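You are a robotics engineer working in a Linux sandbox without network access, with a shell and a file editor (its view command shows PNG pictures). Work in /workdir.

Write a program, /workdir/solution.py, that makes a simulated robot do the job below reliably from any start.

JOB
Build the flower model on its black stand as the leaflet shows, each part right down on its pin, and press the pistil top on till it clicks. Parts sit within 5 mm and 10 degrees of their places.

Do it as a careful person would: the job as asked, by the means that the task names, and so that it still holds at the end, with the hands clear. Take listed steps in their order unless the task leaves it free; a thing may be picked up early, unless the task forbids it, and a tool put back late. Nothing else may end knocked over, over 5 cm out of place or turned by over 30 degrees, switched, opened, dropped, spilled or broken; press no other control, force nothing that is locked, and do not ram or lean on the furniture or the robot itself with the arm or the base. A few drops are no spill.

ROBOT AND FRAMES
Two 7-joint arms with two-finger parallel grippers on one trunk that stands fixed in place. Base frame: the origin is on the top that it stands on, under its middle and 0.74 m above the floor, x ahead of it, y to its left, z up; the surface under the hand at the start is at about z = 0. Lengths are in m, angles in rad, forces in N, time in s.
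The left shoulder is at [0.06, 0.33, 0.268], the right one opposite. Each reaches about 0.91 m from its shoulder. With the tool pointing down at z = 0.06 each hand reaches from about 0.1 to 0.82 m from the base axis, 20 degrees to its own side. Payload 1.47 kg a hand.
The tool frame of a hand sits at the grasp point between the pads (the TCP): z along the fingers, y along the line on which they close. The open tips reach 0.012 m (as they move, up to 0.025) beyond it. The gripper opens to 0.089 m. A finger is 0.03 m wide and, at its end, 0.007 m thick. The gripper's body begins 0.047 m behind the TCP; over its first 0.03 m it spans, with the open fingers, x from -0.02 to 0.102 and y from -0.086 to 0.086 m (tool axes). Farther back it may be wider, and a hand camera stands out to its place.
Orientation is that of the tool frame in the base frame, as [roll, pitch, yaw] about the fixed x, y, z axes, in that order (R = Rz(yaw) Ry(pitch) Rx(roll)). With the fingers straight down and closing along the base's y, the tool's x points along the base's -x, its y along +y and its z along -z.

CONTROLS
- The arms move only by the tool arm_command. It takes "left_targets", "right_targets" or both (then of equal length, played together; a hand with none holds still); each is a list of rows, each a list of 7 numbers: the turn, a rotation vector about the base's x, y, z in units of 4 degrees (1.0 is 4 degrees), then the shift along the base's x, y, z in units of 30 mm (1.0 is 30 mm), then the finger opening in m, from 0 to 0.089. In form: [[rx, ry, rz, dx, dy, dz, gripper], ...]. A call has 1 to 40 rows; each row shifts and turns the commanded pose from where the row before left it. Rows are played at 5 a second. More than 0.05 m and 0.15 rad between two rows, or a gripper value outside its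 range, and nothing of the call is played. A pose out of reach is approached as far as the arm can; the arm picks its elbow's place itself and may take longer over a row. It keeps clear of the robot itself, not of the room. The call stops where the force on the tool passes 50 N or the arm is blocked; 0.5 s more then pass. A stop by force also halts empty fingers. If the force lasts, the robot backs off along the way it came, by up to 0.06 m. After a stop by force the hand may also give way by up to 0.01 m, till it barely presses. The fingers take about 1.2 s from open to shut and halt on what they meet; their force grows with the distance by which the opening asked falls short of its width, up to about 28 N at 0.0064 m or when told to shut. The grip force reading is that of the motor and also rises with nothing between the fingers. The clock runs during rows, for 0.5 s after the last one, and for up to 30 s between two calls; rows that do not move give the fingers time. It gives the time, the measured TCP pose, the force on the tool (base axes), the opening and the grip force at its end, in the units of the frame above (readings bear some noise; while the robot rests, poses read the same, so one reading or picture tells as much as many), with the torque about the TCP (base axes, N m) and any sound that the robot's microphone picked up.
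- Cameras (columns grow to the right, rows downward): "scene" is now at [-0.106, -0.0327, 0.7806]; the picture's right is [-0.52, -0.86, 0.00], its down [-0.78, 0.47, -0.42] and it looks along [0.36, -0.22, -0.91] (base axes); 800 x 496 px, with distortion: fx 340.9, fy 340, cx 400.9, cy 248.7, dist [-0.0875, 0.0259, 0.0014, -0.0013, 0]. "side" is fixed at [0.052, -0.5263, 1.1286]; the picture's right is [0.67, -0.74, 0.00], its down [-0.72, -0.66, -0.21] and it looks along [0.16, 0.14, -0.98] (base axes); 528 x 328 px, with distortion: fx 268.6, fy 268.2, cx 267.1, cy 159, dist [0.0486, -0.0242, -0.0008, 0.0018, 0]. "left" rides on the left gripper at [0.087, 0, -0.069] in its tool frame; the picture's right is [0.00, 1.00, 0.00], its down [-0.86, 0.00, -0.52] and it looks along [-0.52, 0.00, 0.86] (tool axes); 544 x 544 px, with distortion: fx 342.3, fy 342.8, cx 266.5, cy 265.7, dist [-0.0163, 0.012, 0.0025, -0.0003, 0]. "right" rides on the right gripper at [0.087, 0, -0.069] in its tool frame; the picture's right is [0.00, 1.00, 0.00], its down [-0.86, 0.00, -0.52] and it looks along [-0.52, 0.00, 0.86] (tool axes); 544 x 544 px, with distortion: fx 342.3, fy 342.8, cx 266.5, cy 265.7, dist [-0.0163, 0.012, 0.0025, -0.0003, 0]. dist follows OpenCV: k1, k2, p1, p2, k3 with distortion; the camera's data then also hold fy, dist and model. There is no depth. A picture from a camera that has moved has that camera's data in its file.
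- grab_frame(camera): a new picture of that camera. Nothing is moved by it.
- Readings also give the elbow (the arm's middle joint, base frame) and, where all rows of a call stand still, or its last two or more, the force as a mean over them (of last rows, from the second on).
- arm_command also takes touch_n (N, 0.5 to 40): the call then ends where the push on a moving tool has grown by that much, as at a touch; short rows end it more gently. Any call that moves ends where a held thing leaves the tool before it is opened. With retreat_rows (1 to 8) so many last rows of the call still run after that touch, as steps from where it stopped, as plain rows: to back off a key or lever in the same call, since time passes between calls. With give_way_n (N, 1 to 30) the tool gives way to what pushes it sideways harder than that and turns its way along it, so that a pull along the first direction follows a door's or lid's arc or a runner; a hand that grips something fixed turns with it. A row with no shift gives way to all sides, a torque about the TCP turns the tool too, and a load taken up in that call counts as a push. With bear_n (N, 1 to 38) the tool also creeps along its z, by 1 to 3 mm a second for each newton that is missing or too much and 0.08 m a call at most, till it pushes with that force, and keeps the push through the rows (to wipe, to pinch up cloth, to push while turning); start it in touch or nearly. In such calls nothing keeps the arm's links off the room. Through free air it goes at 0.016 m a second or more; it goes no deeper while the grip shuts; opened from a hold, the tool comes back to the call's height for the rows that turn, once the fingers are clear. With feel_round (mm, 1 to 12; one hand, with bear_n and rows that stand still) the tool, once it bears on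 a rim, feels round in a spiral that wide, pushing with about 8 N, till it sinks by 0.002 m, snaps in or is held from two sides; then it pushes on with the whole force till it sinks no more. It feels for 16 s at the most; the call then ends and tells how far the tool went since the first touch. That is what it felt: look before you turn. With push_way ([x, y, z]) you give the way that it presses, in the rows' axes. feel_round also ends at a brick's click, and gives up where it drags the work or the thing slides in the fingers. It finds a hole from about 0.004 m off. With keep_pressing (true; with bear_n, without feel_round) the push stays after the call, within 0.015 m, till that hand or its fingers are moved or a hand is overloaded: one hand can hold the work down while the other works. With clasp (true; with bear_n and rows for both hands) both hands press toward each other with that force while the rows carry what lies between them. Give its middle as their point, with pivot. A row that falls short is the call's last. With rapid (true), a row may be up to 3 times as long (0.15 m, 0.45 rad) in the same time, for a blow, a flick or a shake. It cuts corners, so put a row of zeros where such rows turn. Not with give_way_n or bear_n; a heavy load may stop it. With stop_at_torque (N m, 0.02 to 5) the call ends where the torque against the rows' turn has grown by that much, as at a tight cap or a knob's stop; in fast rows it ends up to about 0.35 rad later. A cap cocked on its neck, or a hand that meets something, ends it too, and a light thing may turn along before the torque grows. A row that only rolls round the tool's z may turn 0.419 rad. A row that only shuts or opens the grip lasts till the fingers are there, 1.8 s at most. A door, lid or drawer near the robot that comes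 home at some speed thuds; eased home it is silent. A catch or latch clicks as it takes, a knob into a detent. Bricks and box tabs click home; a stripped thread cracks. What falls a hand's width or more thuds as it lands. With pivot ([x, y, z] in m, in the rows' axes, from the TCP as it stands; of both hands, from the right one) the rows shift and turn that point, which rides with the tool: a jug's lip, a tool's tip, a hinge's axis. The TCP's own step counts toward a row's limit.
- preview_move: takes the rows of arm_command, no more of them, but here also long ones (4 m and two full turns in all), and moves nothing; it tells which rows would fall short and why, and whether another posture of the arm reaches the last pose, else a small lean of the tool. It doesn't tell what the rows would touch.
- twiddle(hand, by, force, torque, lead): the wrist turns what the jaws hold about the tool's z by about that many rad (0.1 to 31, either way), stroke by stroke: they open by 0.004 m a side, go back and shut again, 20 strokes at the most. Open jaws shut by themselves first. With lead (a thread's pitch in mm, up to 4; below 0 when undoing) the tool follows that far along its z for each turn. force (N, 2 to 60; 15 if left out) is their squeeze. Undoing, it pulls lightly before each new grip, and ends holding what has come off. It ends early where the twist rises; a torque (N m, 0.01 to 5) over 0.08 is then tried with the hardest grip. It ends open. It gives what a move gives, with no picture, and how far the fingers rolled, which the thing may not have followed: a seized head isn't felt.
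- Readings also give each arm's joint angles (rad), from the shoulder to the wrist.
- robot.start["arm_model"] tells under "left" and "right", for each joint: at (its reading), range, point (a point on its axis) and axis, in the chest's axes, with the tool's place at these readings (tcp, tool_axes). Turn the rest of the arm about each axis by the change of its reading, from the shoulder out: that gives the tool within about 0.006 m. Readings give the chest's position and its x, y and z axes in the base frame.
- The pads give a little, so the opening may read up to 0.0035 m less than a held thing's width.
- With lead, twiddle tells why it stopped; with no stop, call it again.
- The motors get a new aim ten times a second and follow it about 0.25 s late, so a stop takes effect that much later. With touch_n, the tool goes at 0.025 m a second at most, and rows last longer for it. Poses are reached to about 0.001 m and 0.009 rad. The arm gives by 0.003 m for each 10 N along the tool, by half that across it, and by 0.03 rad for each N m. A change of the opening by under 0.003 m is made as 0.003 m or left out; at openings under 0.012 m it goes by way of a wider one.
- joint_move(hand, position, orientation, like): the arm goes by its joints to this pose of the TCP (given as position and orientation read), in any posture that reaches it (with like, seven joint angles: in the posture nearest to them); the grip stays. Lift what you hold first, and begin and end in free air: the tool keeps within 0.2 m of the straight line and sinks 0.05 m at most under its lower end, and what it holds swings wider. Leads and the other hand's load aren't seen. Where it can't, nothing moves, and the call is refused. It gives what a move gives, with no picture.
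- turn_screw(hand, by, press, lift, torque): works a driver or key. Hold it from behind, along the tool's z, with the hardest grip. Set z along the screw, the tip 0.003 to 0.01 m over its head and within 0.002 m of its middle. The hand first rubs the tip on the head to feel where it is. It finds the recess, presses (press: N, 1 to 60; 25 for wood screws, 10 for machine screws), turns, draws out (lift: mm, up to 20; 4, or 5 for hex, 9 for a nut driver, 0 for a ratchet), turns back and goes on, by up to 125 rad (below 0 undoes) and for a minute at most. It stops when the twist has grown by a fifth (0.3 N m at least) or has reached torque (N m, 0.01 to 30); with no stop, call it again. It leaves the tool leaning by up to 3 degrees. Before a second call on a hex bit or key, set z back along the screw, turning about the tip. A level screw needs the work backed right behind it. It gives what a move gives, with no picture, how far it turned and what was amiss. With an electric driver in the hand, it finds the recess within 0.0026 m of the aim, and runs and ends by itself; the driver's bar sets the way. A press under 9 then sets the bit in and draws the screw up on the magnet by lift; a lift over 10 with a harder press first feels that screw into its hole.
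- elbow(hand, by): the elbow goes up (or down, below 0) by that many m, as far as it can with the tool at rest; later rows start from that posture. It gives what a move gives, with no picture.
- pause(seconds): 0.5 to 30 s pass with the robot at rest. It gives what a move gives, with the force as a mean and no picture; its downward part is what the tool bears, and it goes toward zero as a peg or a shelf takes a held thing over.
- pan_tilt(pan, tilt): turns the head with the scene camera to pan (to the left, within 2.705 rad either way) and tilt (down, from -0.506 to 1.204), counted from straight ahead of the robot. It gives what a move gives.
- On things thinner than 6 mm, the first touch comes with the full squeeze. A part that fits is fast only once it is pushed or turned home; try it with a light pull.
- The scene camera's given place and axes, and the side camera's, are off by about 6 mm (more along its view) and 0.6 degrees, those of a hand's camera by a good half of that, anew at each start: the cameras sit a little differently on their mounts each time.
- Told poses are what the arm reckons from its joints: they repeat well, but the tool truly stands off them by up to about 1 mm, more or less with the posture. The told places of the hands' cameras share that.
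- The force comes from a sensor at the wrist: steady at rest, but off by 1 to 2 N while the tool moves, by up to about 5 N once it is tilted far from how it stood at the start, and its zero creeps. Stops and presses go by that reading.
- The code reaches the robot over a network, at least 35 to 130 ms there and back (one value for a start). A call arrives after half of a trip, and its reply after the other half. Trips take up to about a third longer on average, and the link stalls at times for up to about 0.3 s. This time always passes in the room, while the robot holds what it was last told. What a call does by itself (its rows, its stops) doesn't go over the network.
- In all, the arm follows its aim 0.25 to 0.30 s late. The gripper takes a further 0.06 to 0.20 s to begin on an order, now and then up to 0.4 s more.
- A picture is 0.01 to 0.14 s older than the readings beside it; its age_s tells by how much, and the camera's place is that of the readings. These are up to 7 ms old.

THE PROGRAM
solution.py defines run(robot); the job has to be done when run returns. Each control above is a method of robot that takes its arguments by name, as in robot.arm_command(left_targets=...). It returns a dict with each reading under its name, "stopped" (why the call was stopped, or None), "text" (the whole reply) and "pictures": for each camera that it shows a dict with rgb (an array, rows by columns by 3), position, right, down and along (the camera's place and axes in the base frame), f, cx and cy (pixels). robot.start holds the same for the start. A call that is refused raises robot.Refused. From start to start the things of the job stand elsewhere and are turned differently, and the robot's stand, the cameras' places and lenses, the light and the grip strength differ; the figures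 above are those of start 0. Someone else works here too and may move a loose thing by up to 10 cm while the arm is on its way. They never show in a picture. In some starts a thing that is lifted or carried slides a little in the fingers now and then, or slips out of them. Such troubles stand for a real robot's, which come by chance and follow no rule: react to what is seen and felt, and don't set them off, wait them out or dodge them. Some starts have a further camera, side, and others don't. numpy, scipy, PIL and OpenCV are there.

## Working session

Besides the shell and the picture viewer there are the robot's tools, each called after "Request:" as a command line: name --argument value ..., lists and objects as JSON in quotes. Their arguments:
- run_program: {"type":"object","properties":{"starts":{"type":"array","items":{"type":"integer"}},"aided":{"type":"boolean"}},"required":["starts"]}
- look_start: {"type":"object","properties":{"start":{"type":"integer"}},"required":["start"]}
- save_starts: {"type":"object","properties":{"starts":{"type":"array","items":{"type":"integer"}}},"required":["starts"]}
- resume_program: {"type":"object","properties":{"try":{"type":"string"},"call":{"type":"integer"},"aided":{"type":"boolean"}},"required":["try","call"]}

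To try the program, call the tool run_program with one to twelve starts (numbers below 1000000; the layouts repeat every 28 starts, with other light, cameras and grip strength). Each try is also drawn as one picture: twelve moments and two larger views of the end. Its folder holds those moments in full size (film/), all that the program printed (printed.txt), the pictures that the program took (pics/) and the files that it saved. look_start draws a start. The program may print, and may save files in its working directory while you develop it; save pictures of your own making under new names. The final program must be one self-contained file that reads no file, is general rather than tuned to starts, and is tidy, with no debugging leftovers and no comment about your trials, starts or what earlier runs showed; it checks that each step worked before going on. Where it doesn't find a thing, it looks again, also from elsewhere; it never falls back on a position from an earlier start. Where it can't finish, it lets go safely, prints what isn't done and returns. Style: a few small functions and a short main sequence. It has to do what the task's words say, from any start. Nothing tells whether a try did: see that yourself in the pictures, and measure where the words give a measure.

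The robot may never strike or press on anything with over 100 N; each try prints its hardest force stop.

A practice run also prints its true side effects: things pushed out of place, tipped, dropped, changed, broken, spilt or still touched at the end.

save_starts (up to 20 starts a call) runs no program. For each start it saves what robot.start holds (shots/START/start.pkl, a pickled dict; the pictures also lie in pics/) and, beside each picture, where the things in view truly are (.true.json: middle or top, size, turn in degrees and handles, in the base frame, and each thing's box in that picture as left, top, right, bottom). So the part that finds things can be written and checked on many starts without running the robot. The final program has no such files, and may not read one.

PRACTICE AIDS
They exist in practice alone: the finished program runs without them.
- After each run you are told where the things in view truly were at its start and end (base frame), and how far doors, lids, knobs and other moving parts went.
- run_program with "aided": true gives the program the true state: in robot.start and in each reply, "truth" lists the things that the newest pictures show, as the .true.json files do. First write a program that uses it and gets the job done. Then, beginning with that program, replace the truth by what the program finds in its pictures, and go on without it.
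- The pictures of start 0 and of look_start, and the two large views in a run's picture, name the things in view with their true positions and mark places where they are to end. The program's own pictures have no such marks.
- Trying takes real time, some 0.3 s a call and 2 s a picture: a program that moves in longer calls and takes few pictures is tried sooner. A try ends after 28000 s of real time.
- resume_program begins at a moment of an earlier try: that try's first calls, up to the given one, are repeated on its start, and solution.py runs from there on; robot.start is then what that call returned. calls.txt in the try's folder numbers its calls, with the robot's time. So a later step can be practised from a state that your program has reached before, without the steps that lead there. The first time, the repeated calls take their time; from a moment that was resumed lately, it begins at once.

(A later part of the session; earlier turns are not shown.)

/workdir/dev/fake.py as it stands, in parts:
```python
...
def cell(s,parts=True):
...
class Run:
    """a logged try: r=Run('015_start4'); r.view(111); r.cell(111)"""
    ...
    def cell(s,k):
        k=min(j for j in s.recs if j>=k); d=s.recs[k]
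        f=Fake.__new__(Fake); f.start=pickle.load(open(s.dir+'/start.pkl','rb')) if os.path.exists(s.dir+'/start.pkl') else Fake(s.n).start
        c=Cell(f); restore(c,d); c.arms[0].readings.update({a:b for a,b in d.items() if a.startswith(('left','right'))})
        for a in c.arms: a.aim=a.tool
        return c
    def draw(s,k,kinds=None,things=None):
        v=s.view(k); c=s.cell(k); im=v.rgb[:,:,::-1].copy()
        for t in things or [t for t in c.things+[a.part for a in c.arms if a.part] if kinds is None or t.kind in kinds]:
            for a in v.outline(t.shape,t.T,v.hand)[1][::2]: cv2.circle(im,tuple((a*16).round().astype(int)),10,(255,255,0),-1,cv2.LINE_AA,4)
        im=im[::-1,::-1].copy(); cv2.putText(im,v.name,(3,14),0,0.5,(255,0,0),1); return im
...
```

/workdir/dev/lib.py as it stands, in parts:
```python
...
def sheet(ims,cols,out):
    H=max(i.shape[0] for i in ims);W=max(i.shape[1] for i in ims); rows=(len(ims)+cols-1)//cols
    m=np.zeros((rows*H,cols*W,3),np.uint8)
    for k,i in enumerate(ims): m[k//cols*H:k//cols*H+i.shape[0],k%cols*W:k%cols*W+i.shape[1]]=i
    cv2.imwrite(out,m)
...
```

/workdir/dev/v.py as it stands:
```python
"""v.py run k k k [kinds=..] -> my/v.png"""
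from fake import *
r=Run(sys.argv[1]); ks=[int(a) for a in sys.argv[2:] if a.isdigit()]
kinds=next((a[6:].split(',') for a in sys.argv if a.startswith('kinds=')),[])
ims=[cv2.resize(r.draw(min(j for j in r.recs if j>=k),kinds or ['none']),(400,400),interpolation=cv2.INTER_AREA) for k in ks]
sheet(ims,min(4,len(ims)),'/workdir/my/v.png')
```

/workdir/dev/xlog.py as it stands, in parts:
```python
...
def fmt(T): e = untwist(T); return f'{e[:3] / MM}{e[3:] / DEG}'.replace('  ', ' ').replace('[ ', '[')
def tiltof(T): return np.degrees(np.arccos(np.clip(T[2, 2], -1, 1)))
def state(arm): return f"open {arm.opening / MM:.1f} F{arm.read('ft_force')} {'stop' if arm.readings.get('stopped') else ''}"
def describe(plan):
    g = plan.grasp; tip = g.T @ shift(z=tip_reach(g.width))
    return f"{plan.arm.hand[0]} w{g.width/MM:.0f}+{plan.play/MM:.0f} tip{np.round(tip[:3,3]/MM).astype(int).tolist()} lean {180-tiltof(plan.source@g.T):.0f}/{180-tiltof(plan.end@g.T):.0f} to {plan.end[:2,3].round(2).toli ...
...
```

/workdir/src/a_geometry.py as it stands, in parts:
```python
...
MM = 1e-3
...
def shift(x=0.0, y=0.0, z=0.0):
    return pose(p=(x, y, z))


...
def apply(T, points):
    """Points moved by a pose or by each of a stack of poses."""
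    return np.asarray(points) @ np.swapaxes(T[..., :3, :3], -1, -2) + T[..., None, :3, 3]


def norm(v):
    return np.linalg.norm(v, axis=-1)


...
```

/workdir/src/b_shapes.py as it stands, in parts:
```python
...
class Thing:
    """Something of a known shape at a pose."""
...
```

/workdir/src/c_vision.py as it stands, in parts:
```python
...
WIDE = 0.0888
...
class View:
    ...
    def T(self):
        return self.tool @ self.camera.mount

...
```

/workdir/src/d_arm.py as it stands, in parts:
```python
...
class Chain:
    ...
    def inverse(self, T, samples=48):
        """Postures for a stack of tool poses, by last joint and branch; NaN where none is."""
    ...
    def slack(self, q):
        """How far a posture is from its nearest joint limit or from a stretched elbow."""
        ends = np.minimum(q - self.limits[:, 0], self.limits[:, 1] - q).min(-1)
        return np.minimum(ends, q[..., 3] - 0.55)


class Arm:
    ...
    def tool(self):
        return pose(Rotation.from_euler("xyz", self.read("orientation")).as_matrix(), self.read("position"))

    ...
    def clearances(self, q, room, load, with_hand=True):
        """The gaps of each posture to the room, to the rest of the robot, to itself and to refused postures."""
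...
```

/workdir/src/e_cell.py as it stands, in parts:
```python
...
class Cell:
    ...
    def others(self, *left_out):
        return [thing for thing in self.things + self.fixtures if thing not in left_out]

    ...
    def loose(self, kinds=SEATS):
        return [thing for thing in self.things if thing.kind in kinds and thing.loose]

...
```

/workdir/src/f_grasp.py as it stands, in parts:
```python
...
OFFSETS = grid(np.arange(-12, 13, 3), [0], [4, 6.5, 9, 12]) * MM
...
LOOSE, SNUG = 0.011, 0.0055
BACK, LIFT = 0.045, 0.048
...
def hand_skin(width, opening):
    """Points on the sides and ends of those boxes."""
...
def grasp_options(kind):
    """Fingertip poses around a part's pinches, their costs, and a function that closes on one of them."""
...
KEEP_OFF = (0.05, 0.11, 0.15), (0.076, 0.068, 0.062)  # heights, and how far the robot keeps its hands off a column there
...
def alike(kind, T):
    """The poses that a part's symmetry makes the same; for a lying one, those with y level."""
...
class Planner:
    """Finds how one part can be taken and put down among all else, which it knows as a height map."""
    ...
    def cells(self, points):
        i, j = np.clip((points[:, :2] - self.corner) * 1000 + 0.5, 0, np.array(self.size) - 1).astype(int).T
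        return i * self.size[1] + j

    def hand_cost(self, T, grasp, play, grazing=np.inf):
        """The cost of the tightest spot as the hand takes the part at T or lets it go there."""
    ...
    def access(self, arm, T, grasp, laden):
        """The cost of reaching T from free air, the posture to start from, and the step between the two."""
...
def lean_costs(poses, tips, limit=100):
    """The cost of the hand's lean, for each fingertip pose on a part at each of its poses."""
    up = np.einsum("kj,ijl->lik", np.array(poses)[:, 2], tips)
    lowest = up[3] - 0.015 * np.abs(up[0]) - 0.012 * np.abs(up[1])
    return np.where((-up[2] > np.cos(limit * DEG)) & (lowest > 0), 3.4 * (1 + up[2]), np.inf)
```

```bash
cd /workdir; python dev/pins.py 026 sepal | cut -c1-200 | head -60; cat dev/pins.py
```

```text
1 210 [-19.58.] lw25+11tip[33,0,21]lean19/36 -0.2 | 0.71 [0.1 -0. 2. ][0.1 -0. 0. ] sepal 152 st 0.1 
1 246 [-61.0.] rw25+11tip[28,0,19]lean3/12  | 0.44 [-0. -0.8 1.1][-1.6 1.6 0. ] sepal 454 st -0.2 
1 318 [49.-36.] rw25+11tip[28,0,19]lean5/12 0.9 | 0.73 [0.1 0.1 0.2][-0.1 0.4 -0.1] sepal 189 st 0.5 
1 348 [49.36.] rw25+11tip[28,0,19]lean3/12 -1.0 | 0.7 [0.1 -0.1 0.2][-0.8 0.4 -1. ] sepal 211 st 0.2 
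1 377 [-19.-58.] rw5+11tip[27,6,29]lean20/76 -0.2 | 0.47 [-0.3 -0.5 0.8][-1.8 1.3 -0. ] sepal 470 st 0.2 
2 243 [-19.58.] rw12+11tip[-10,0,12]lean16/0 1.5 | 0.68 [0.2 -0.1 0.6][0.3 0.2 0.4] sepal 160 st 0. 
2 272 [-61.0.] rw25+11tip[28,0,19]lean14/12 -0.1 | 0.77 [0.3 0. 0.7][0.4 0.9 -0.2] sepal 211 st -0.2 
2 300 [49.-36.] rw12+11tip[-10,0,12]lean17/0 1.0 | 0.78 [-0. -0.3 0.7][-0.3 -0.2 0.5] sepal 163 st 0.1 
2 328 [-19.-58.] rw6+11tip[29,3,27]lean23/76 1.0 | 0.68 [0.3 0.2 0.5][-0.5 -0.2 -0.9] sepal 270 st 0.6 
2 389 [49.36.] rw25+11tip[23,0,18]lean5/12 0.3 | 0.74 [-0. 0. 0.5][0.9 0.7 0.1] sepal 205 st 0.2 
5 156 [-19.58.] lw25+11tip[28,0,19]lean4/12 0.9 | 0.78 [-0.2 -0.4 1.1][-0.1 0.5 -0.5] sepal 207 st -0. 
5 186 [-61.0.] rw25+11tip[28,0,19]lean5/12 1.0 | 0.79 [0.2 0. 0.9][0.7 1.4 0.5] sepal 206 st 0.1 
5 214 [49.-36.] rw25+11tip[28,0,19]lean5/12 1.3 | 0.77 [0. 0. 0.3][-0.3 0.4 0.1] sepal 203 st 0.2 
5 252 [49.36.] rw12+11tip[-4,0,11]lean20/36 0.3 | 0.65 [0.2 -0.3 0.5][0.6 1.7 0.5] sepal 131 st 0.5 
5 286 [-19.-58.] rw25+11tip[28,0,19]lean6/12 0.4 | 0.7 [-0.3 0.2 1. ][0.3 0.8 0.2] sepal 197 st -0.2 
6 288 [-19.58.] rw25+11tip[28,0,19]lean14/12 1.4 | 0.68 [-0.1 -0.1 0.6][-0.2 0.6 -0.7] sepal 197 st 0.2 
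6 316 [-61.0.] rw25+11tip[28,0,19]lean5/12 0.9 | 0.81 [0.1 -0.1 0.8][-0.1 1.3 0.5] sepal 201 st 0.3 
6 344 [49.-36.] rw25+11tip[28,0,19]lean4/12 0.4 | 0.75 [0.4 -0.1 0.2][-0.7 0.2 0.2] sepal 209 st 0.2 
6 373 [49.36.] rw25+11tip[28,0,19]lean4/12 0.1 | 0.74 [0.1 0.1 0.6][0.8 0.7 -0.1] sepal 196 st -0.1 
6 404 [-19.-58.] rw25+11tip[28,0,19]lean14/12 13.7,-0.3 | 0.75 [-0.2 0.2 1. ][0.1 1. -0. ] sepal 199 st 0.3 
7 141 [-19.58.] rw25+11tip[28,0,19]lean4/12 0.9 | 0.74 [-0.3 -0.1 1.2][-0.2 0.7 -0.4] sepal 214 st -0.2 
7 170 [-61.0.] rw25+11tip[28,0,19]lean5/12 0.2 | 0.72 [-0.4 0.3 0.9][1.2 1.5 -0.2] sepal 223 st 0.6 
7 198 [49.-36.] rw25+11tip[28,0,19]lean4/12 1.3 | 0.76 [-0.3 -0.3 1.3][-0.8 1. 0.7] sepal 210 st -0.3 
7 226 [49.36.] rw25+11tip[28,0,19]lean4/12 0.9 | 0.79 [-0.2 -0. 0.6][-0.7 0.8 -0. ] sepal 221 st 0.1 
7 256 [-19.-58.] rw25+11tip[28,0,19]lean4/12 -0.2 | 0.76 [0.3 0.4 0.4][0.3 1.4 -0.2] sepal 208 st 0.6 
8 315 [-19.58.] rw25+11tip[36,0,22]lean29/12 0.3 | 0.72 [-0.7 0.2 0.4][0.1 0.9 0.2] sepal 164 st 0.9 
8 343 [-61.0.] rw25+11tip[26,0,19]lean1/0 -0.2 | 0.67 [-0.3 0.3 0.9][0.1 1.2 -0.3] sepal 185 st 0.8 
8 377 [49.-36.] rw25+11tip[28,0,19]lean5/12 13.6,16.0,16.1,-0.8 | 0.72 [0.5 0.3 -0.1][0.2 1.3 -0.4] sepal 209 st 0.7 
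8 420 [49.36.] rw12+11tip[-10,0,12]lean7/0 16.2,14.9,2.2 | 0.72 [0.1 -0.2 0.2][-0.4 0.2 -1.2] sepal 174 st 1. 
8 464 [-19.-58.] rw25+11tip[28,0,19]lean4/12 0.5 | 0.56 [-0.1 0.2 0.9][0. 1.2 -0. ] sepal 632 st 0.6 
11 140 [-19.58.] rw25+11tip[28,0,19]lean3/12 13.5,0.7 | 0.66 [-0.1 -0. 0.9][-0.6 0.6 0. ] sepal 206 st 0. 
11 173 [-61.0.] rw25+11tip[28,0,19]lean5/12 0.3 | 0.66 [0.1 0.3 -0.2][0.4 0.5 -0.1] sepal 194 st 0.3 
11 204 [49.-36.] rw25+11tip[28,0,19]lean4/12 14.9,15.2,17.6,0.3 | 0.69 [0.4 -0.2 0.6][-0.1 0.9 -0.9] sepal 212 st 0.4 
11 250 [49.36.] rw25+11tip[28,0,19]lean5/12  | 0.57 [-0.2 -0. 0.4][-0.1 0.9 -0.3] sepal 579 st 0.6 
11 322 [-19.-58.] rw25+11tip[28,0,19]lean4/12 0.4 | 0.64 [-0.4 -0.1 0.4][0. 0.8 0.2] sepal 589 st 0.3 
12 259 [-19.58.] lw25+11tip[26,0,19]lean0/0 0.8 | 0.76 [-0.2 -0.1 0.4][0.3 0.6 -0.3] sepal 192 st 0.2 
12 292 [-61.0.] lw12+11tip[-4,0,11]lean19/36 1.0 | 0.54 [-0.1 0.3 0.3][0.4 -1.8 0.2] sepal 123 st 0.2 
12 321 [49.-36.] lw25+11tip[28,0,19]lean5/12 0.2 | 0.77 [0.1 0.5 0.6][-0.5 1. -0.4] sepal 205 st -0.3 
12 352 [49.36.] rw25+11tip[17,0,19]lean16/0 1.1 | 0.82 [-0.3 -0.2 0.9][-0.4 0.6 -0.1] sepal 173 st -0.1 
12 380 [-19.-58.] rw25+11tip[14,0,19]lean6/0  | 0.59 [-0.6 -0.1 0.2][0.3 1. 0.3] sepal 609 st 0.6 
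12 461 [-19.-58.] lw25+6tip[30,0,25]lean40/24 0.7 | 0.73 [0.2 0.1 0.4][-0.2 -0.8 -0.2] sepal 146 st -0.4 
13 134 [-19.58.] lw25+11tip[35,0,19]lean16/0  | 0.66 [-0.2 0.2 0.5][0.2 0.5 -0.3] leaf 608 st -0.1 
13 204 [-61.0.] lw25+11tip[28,0,19]lean5/12 0.5 | 0.77 [0.2 0.3 0.8][0.4 1.3 0.3] sepal 187 st 0.9 
13 235 [49.-36.] rw25+11tip[28,0,19]lean14/12 0.8 | 0.79 [-0.2 0. 0.6][-0.4 0.7 0.2] sepal 204 st 0.3 
13 264 [49.36.] rw25+11tip[28,0,19]lean7/12 1.0 | 0.73 [-0. 0.3 0.6][0.6 0.6 -0.1] sepal 197 st -0.1 
13 295 [-19.-58.] rw25+11tip[28,0,19]lean4/12 1.0 | 0.63 [-0.2 0.1 0.9][-1. 1. -0.5] sepal 578 st 1. 
13 945 [-19.58.] rw72+11tip[28,8,12]lean66/12 0.2 | 0.67 [0.2 0.1 0.8][-0.6 0.4 -0.3] sepal 248 st 0.3 
"""pins.py 021 kind: per insertion: seat, tries, on-pin fit, press"""
import sys,glob,re
for d in sorted(glob.glob(f'/workdir/runs/{sys.argv[1]}_start*'),key=lambda d:int(d.split('start')[1])):
    try: L=open(d+'/log.txt').read().split('\n')
    except FileNotFoundError: continue
    rows=[];cur=None;plan=''
    for l in L:
        w=l.split()
        if len(w)<3: continue
        if w[2]=='plan': plan=' '.join(w[3:]).split(' to ')[0]
        if w[2]=='to':
            cur=dict(kind=w[3],call=w[0],seat=''.join(w[4:-2]),plan=plan,slid=[],pin='',press='',st=''); rows.append(cur)
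        elif cur is None: continue
        elif w[2]=='slid': cur['slid'].append(w[3])
        elif w[2]=='stand': st=re.findall(r'-?\d+\.?\d*',l.split('[')[1])[2]
        elif w[2]=='on': cur['pin']=' '.join(w[4:-1]); cur['st']=st
        elif w[2]=='press': cur['press']+=f' press {w[4]} (stand {st})'
    for r in rows:
        if r['kind'] in sys.argv[2:]: print(d.split('start')[1],r['call'],r['seat'],r['plan'].replace(' ',''),','.join(r['slid']),'|',r['pin'],'st',r['st'],r['press'])
```

```bash
cd /workdir/dev; cat > t32.py <<'EOF'
from fake import *
import collections
r=Run(sys.argv[1]); c=r.cell(int(sys.argv[2])); p=c.loose([sys.argv[3]])[0]
print(p.centre, fmt(p.T))
P=Planner(c,p)
tips,costs,closed=grasp_options(p.kind); src=alike(p.kind,p.T); taking=lean_costs(src,tips)
stat=collections.Counter(); ok=[]
for i,k in np.argwhere(taking<np.inf):
    g=closed(i)
    if g is None: stat['unsound']+=1; continue
    cost=min(cc+P.hand_cost(src[k],g,play) for play,cc in g.plays)
    if np.isinf(cost): stat['hand']+=1; continue
    ok.append((cost+taking[i,k]+costs[i]+g.cost,i,k))
print(stat,len(ok))
seen=set()
for cost,i,k in sorted(ok):
    if (i//len(OFFSETS),k) in seen: continue
    seen.add((i//len(OFFSETS),k)); g=closed(i); tool=src[k]@g.T
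    out=[]
    for arm in c.arms:
        path=[shift(z=0.065)@tool@shift(z=-BACK),tool,shift(z=0.065+LIFT)@tool]
        q=arm.chain.inverse(np.array(path)); slack=arm.chain.slack(q).min(0)
        fit=(slack>0.08)&(np.abs(np.diff(q,axis=0)).max((0,2),initial=0)<1.5); q=q[:,fit]
        if not fit.any(): out.append('noik'); continue
        cl=np.min([arm.clearances(e,P.room,np.zeros((0,3)),not j) for j,e in enumerate(q)],axis=0)
        b=cl.min(1).argmax(); out.append(f"{cl[b,:3]/MM} acc {P.access(arm,src[k],g,False)[0]:.1f}")
    print(round(cost,1),round(g.width/MM),'lean',round(180-tiltof(tool)),'z',tool[:3,2].round(2).tolist(),'x',tool[:3,0].round(1).tolist(),*out)
    if len(seen)>22: break
EOF
OMP_NUM_THREADS=1 python t32.py 026_start5 771 petal
```

```text
[0.2 0.3 0. ] [137.2 342.7  5.9][-11.1 28.2 -0.9]
Counter({'unsound': 2767, 'hand': 2477}) 0
```

```bash
cd /workdir/dev; cat > t33.py <<'EOF'
from fake import *
import collections
r=Run(sys.argv[1]); c=r.cell(int(sys.argv[2])); p=c.loose([sys.argv[3]])[0]
P=Planner(c,p)
tips,costs,closed=grasp_options(p.kind); src=alike(p.kind,p.T); taking=lean_costs(src,tips)
oth=c.others(p); trees=[cKDTree(t.points) for t in oth]
rows=[]
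for i,k in np.argwhere(taking<np.inf):
    g=closed(i)
    if g is None or np.isinf(g.plays[1][1]): continue
    pts=apply(src[k]@g.T,hand_skin(round(g.width,3),round(min(g.width+SNUG,WIDE),3)))
    pen=P.bare[P.cells(pts)]-pts[:,2]; j=pen.argmax()
    gap=min((norm(pts[:,:2]-f.T[:2,3])-np.interp(pts[:,2],*KEEP_OFF)).min() for f in c.fixtures[1:])
    hc=[(h[P.cells(pts)]-pts[:,2]).max() for h in P.heights]
    rows.append((max(hc[0],0.001-gap),round(g.width/MM),round(180-tiltof(src[k]@g.T)),np.array(hc)/MM,round(gap/MM,1),oth[np.argmin([t.query(pts[j])[0] for t in trees])].kind,pts[j]/MM))
for row in sorted(rows,key=lambda r:r[0])[:14]: print(*row[1:])
EOF
OMP_NUM_THREADS=1 python t33.py 026_start5 771 petal; python v.py 026_start5 768 771 988 1019 kinds=petal,"petal board","spice kit",column; grep -n "board" ../src/b_shapes.py | head
```

```text
79 20 [ 2.5  7.5 11.2 13.7] 40.8 left board [212.  306.   24.4]
79 12 [ 4.4 12.2 13.6 15.6] 16.4 left board [211.5 305.7  22.7]
79 20 [ 4.5  9.4 13.2 18.4] 38.6 spices [206.1 393.1  -3. ]
79 12 [ 4.8  9.7 11.2 13.2] 17.0 left board [211.6 303.3  22.7]
79 20 [ 4.9  5.9 10.8 16. ] 39.7 spices [206.8 393.6  -0.6]
13 65 [-14.2 -13.2 -10.9  22.3] -5.0 left board [259.5 343.4  25.9]
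78 22 [ 6.4  7.4  8.4 10.4] 22.4 spices [213.9 391.5  -5.4]
79 20 [ 6.8  9.5 13.2 18.4] 37.2 spices [205.3 392.6  -5.8]
78 22 [ 7.  8.  9. 11.] 20.0 spices [211. 392.  -6.]
78 30 [ 7.3  8.3  9.3 11.3] -1.1 spices [214.9 390.9  -6.3]
78 22 [ 7.6  8.6  9.6 11.6] 17.6 spices [208.1 392.6  -6.6]
78 19 [ 7.7  8.7  9.7 11.7] 24.1 spices [221.5 389.   -6.7]
78 19 [ 7.7  8.7  9.7 14.5] 26.3 spices [224.4 388.2  -6.7]
78 19 [ 7.7 11.5 12.5 14.5] 33.1 spices [233.1 385.9  -6.7]
91:def board(flat_pins, round_pins):
110:    "left board": board([(x, y) for x in (-100, 15.5) for y in (-83.5, 0, 83.5)], []),
111:    "right board": board([(47, y) for y in (-98.5, -49, 0, 49, 98.5)] + [(-90, -89)],
```

View /workdir/my/v.png

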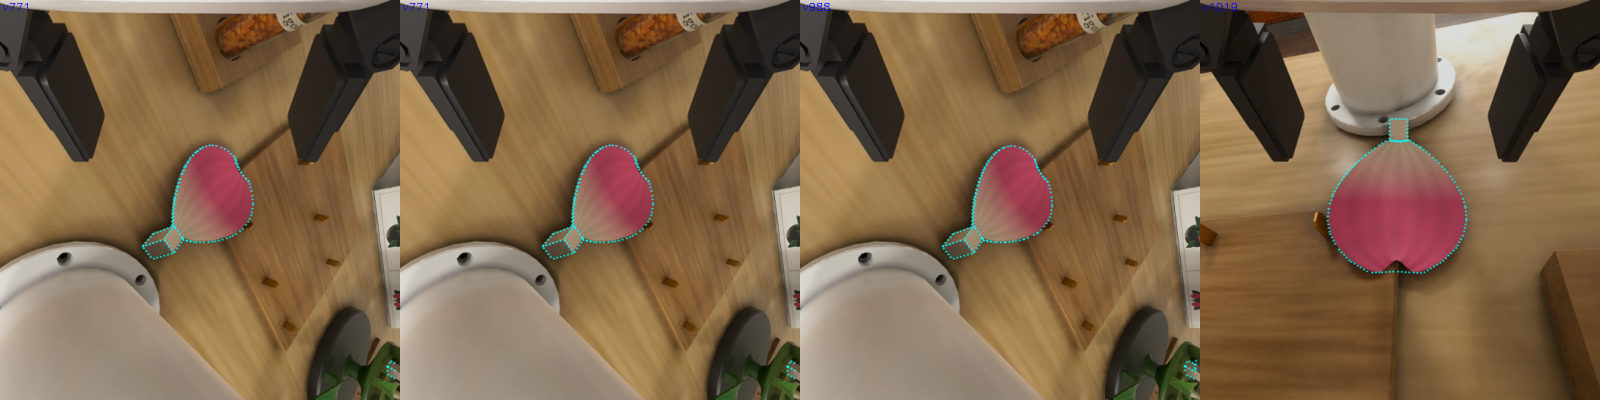

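```bash
cd /workdir; for d in runs/0{15,16,17,18,19,20,21,25,26}_start*; do [ -f $d/log.txt ] || continue; n=$(grep -c "  grip" $d/log.txt); echo "$(basename $d) picks $n: $(awk '/  grip /{g=$2; to=""} /  to /{to="OVERSEAT"} / plan /{} /(direct|aside|detour|sideways) \[/{k=$3} /left the tool|slipped out/{ if ($2-last>15) printf "[%s +%ds %s] ", k, $2-g, to; last=$2}' $d/log.txt)"; done 2>/dev/null | grep -v "picks [0-3]:"; cat dev/exp14.py
```

```text
015_start11 picks 17: 
015_start12 picks 15: 
017_start1 picks 16: 
017_start11 picks 12: 
017_start12 picks 10: 
017_start3 picks 23: 
017_start4 picks 15: 
017_start9 picks 24: 
020_start10 picks 9: 
020_start11 picks 10: 
020_start7 picks 8: 
021_start0 picks 23: 
021_start1 picks 30: 
021_start11 picks 23: 
021_start12 picks 23: 
021_start13 picks 24: 
021_start2 picks 12: [leaf +8s ] 
021_start3 picks 24: 
021_start4 picks 26: 
021_start6 picks 35: [pistil +3s ] 
021_start8 picks 11: 
025_start11 picks 4: 
025_start3 picks 6: [cup +25s OVERSEAT] 
026_start1 picks 12: [sepal +20s OVERSEAT] 
026_start11 picks 11: [sepal +18s OVERSEAT] 
026_start12 picks 20: [leaf +23s OVERSEAT] [sepal +17s OVERSEAT] [stamen +17s OVERSEAT] 
026_start13 picks 24: [sepal +17s OVERSEAT] [cup +19s OVERSEAT] 
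026_start2 picks 27: [leaf +3s ] [stamen +1s ] 
026_start5 picks 23: [petal +3s ] 
026_start6 picks 27: [leaf +14s ] 
026_start7 picks 20: 
026_start8 picks 27: 
026_start9 picks 5: 

KEYS = {1: [np.float64(-0.0952), np.float64(-0.0202), np.float64(0.7849)], 11: [np.float64(-0.1029), np.float64(-0.0306), np.float64(0.782)], 12: [np.float64(-0.0989), np.float64(0.015), np.float64(0.7806)], 13: [np.float64(-0.0961), np.float64(0.0106), np.float64(0.782)]}
DROPS = {1: [('sepal', 4), ('core', 1), ('stamen', 3), ('petal', 5), ('petal', 2)], 11: [('sepal', 2), ('pistil', 1), ('stamen', 5), ('petal', 4), ('petal', 1)],
         12: [('leaf', 1), ('sepal', 1), ('stamen', 4), ('stamen', 1), ('petal', 3)], 13: [('sepal', 5), ('cup', 1), ('stamen', 2), ('petal', 3), ('petal', 1)]}
_slide_on, RND = slide_on, np.random.default_rng(1)
def slide_on(cell, arm, end):
    p = arm.robot.start['pictures']['scene']['position']
    drops = next((DROPS[s] for s in KEYS if norm(np.subtract(KEYS[s], p)) < 3e-4), [])
    key = (arm.part.kind, len(cell.free_seats(arm.part.kind)))
    if key in drops:
        drops.remove(key); log('STAGED DROP', key)
        arm.move(shift(*RND.normal(0, 0.025, 2)) @ arm.aim, touch_n=6)
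        arm.grip(min(WIDE, arm.opening + 0.015)); arm.grip(0); arm.holds(); look_at_hand(cell, arm)
    _slide_on(cell, arm, end)
```

```bash
cd /workdir; for s in 1 11 12 13; do echo == $s; grep -n "STAGED\|survey\|aside\|pull_out\|squeeze" runs/026_start$s/log.txt | cut -d: -f2- | cut -c1-170 | awk '!/survey/ || ++n<8' | head -24; done
```

```text
== 1
39 49 survey [317.5 -122.8  0.9][0. -0. -1.2] lea71 pet70 pet70 pet68 pet68 pet65 sep59 sep57 cor55 cup55 sep53 sta52 lea50 sta48 sta47 sta46 sta45 sep44 pis44 sep39
246 511 STAGED DROP ('sepal', 4)
299 591 survey [317.8 -121.8  0. ][0.  0. -0.8] pet74 pet69 pet68 pet65 pet62 cor56 sta56 sep55 sep55 sta55 sta50 sta47 cup46 sta45 pis44 sep44 sep36
388 787 petal aside [0.39, 0.04, 0.04] l w78+11 tip[47, -6, 30] lean 3/25 to [0.53, 0.3]
477 935 survey [317.6 -121.6  0. ][0.  0. -0.8] pet81 pet72 pet70 pet67 pet65 sta56 cor54 cup53 sta53 sta53 sta52 pis49 sta48 sep36
477 935 petal aside [0.28, 0.04, 0.04] r w78+11 tip[48, -5, 35] lean 14/16 to [0.53, -0.48]
551 1082 survey [317.6 -121.9  0. ][0.  0. -0.8] pet81 pet77 pet72 pet70 pet65 sta59 cor59 sta57 sep57 sta56 sta56 cup56 sta52 pis51
595 1178 survey [317.6 -121.6  0. ][0.  0. -0.8] pet78 pet76 pet72 pet71 pet68 cor59 sta58 sep57 sta55 sta50 sta48 pis45 cup45 sta45
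640 1274 survey [317.6 -121.9  0. ][0.  0. -0.8] pet80 pet70 pet68 pet64 pet63 sta54 sta52 sep50 cor50 sta49 sta48 pis46 cup46 sta44
== 11
40 53 survey [336.8 -225.8  0.3][-0.2 -0.1 179.3] pet74 lea72 sta72 sta69 pet68 sta68 sep67 lea67 sep64 cup61 sta60 sep59 pet58 sta58 sep58 pet56 pet55 sep53 pis50 cor42
250 482 STAGED DROP ('sepal', 2)
302 561 survey [336.7 -225.4  0. ][0.  0. 179.2] cup72 sta68 pet68 sep66 sta65 sta63 sta63 pet63 sta63 cor63 pet61 pet61 pet57 pis53 sep44
333 648 core aside [0.16, -0.21, 0.01] r w19+11 tip[0, 0, 9] lean 0/0 to [0.44, 0.03]
371 728 petal aside [0.31, -0.04, 0.04] l w78+11 tip[64, -5, 30] lean 3/25 to [0.51, 0.11]
452 873 survey [336.7 -225.4  0. ][0.  0. 179.2] pet73 cup71 sta68 sta67 cor63 pet61 pet61 sta61 pet61 sta61 sta60 pet51 sep46 pis44
497 966 survey [336.6 -225.5  0. ][0.  0. 179.3] pet76 sta67 pet66 cor66 sta65 pet63 cup63 sta62 sta59 pet59 sta58 pet58 pis48 sep48
497 966 petal aside [0.2, -0.05, 0.04] r w13+11 tip[-7, 0, 6] lean 9/20 to [0.05, -0.59]
574 1134 survey [336.6 -225.6  0. ][0.  0. 179.3] pet77 cup68 pet67 cor66 sta63 pet61 sta60 sta59 sta58 pet57 pet56 sta56 sep49 pis49
619 1233 survey [336.7 -225.3  0. ][0.  0. 179.2] cup74 pet66 sta66 sta65 pet65 pet63 sta63 pet60 sta59 sta59 cor59 pet57 pis51 sep48
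619 1233 sepal aside [0.21, -0.24, 0.02] r w16+11 tip[0, -1, 11] lean 28/68 to [0.02, -0.5]
680 1378 survey [336.8 -225.9  0. ][0.  0. 179.3] pet74 cup74 pet71 pet71 sta70 sta70 sta68 pet67 sta66 sta63 cor63 pet61 sep52 pis49
903 1868 sepal aside [0.21, -0.24, 0.02] r w16+11 tip[0, -1, 11] lean 27/68 to [0.02, -0.14]
1179 2490 sepal aside [0.21, -0.24, 0.02] r w16+11 tip[0, -1, 11] lean 28/68 to [0.02, -0.5]
== 12
40 49 survey [316.8 49.9  0.3][-0.  -0.1 -88.2] lea78 cup74 sep70 sep68 pet68 pet68 pet68 sep67 pet66 pet66 cor64 sta64 sep63 sta61 sep61 sta60 lea59 sta59 sta58 pis57
114 229 STAGED DROP ('leaf', 1)
169 305 survey [316.7 50.1  0. ][0.  0. -88.3] sep77 sep76 sep75 cup73 lea72 pet71 cor70 sep69 sep68 sta68 pet66 sta66 pet66 pet66 sta65 sta65 sta63 pet63 pis62
169 305 leaf aside [0.17, 0.18, 0.01] l w45+11 tip[47, 0, 24] lean 6/6 to [0.52, 0.49]
380 713 STAGED DROP ('sepal', 1)
433 784 survey [316.8 50.2  0. ][0.  0. -88.2] pet75 cup74 pet72 sta70 sep69 sta67 cor67 sta66 sta66 pet66 pet65 pet63 sta62 pis61
680 1272 STAGED DROP ('stamen', 4)
734 1346 survey [316.6 50.5  0. ][0.  0. -88.2] pet71 pet70 pet69 pet68 pet66 sta63 sta60 sta59 sta45
869 1609 survey [316.6 50.2  0. ][0.  0. -88.2] pet67 pet63 pet61 pet59 pet58 sta41
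914 1708 survey [316.7 50.4  0. ][0.  0. -88.2] pet69 pet66 pet65 pet65 pet64 sta37
963 1804 survey [316.5 50.1  0. ][0.  0. -88.3] pet68 pet67 pet65 pet64 pet62 sta42
1471 2896 stamen pull_out [0.28, 0.13, 0.02] l w15+6 tip[-3, 0, 44] lean 21/48 to [0.56, -0.15]
== 13
42 54 survey [314.9 40.2  0.1][0. -0.1 -0.1] cup80 sep77 pet75 cor72 pet72 sta71 pet71 sep71 pet70 lea70 sep69 sep68 sta68 lea68 sep67 sta67 sta66 sta66 pet61 pis61
134 258 STAGED DROP ('sepal', 5)
187 334 survey [315.3 40.4  0. ][0.  0. -0.2] sep80 cor75 cup73 sta72 pet72 pet72 sep69 sta69 pet68 sta67 pet67 sep66 sep66 sta66 sta62 pis62 pet61 sep55
576 1298 petal aside [0.25, 0.26, 0.04] l w13+11 tip[-13, 0, 8] lean 2/32 to [0.56, 0.33]
615 1372 stamen aside [0.28, -0.11, 0.04] r w15+11 tip[0, 0, 45] lean 0/0 to [0.56, -0.36]
649 1437 stamen aside [0.56, -0.36, 0.03] r w15+11 tip[0, 0, 45] lean 0/0 to [0.46, -0.2]
678 1490 stamen aside [0.46, -0.2, 0.03] r w15+11 tip[0, 0, 45] lean 0/0 to [0.56, -0.36]
706 1540 stamen aside [0.56, -0.36, 0.03] r w15+11 tip[0, 0, 45] lean 0/0 to [0.46, -0.2]
736 1593 stamen aside [0.27, -0.15, 0.04] r w15+11 tip[0, 0, 45] lean 0/0 to [0.56, -0.36]
766 1652 stamen aside [0.56, -0.36, 0.03] r w15+11 tip[0, 0, 45] lean 0/0 to [0.44, -0.36]
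794 1706 stamen aside [0.44, -0.36, 0.03] r w15+11 tip[0, 0, 45] lean 0/0 to [0.56, -0.36]
823 1756 stamen aside [0.56, -0.36, 0.03] r w15+11 tip[0, 0, 45] lean 0/0 to [0.44, -0.36]
895 1870 survey [315.3 40.2  0. ][0.  0. -0.1] cup82 cor78 pet74 pet70 pet70 pet68 sta68 sta68 sta67 pet67 sta66 sta64 pis62 sep53
895 1870 sepal aside [0.5, -0.28, 0.01] r w72+11 tip[28, -5, 26] lean 1/8 to [0.53, -0.34]
976 2069 STAGED DROP ('cup', 1)
1029 2141 survey [315.5 40.5  0. ][0.  0. -0.1] pet77 pet75 pet74 cor72 sta70 sta69 pet69 sta66 sta65 sta64 pis63 pet63
1074 2225 survey [315.3 40.4  0. ][0. 0. -0.] cor81 pet75 pet73 pet72 sta68 sta68 sta67 pet66 pis64 sta64 pet62 sta58
1119 2313 survey [315.4 40.2  0. ][0.  0. -0.1] cor74 pet73 pet71 pet71 pet70 sta66 pet65 sta64 sta62 sta61 pis60 sta60
1165 2390 survey [315.3 40.5  0. ][0.  0. -0.1] pet77 cor77 pet76 pet74 sta73 sta72 sta72 sta71 sta70 pet70 pis69 pet63
```

```bash
cd /workdir/dev; cat > t34.py <<'EOF'
from fake import *
ims=[]
for name,k0,kind in [('026_start1',640,'sepal'),('026_start11',680,'sepal'),('026_start12',914,'stamen'),('026_start13',1074,'cup')]:
    r=Run(name); ks=[k for k in sorted(r.recs) if k<=k0][-4:]; c=r.cell(k0+5) if k0+5<max(r.recs) else r.cell(k0)
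    for k in ks:
        im=r.draw(k,things=c.loose([kind]) or [Thing('cup',shift(z=-5))]); ims.append(cv2.resize(im[60:480,60:480],(380,380),interpolation=cv2.INTER_AREA))
sheet(ims,4,'/workdir/my/v.png')
EOF
OMP_NUM_THREADS=1 python t34.py
```

```text
(no output)
```

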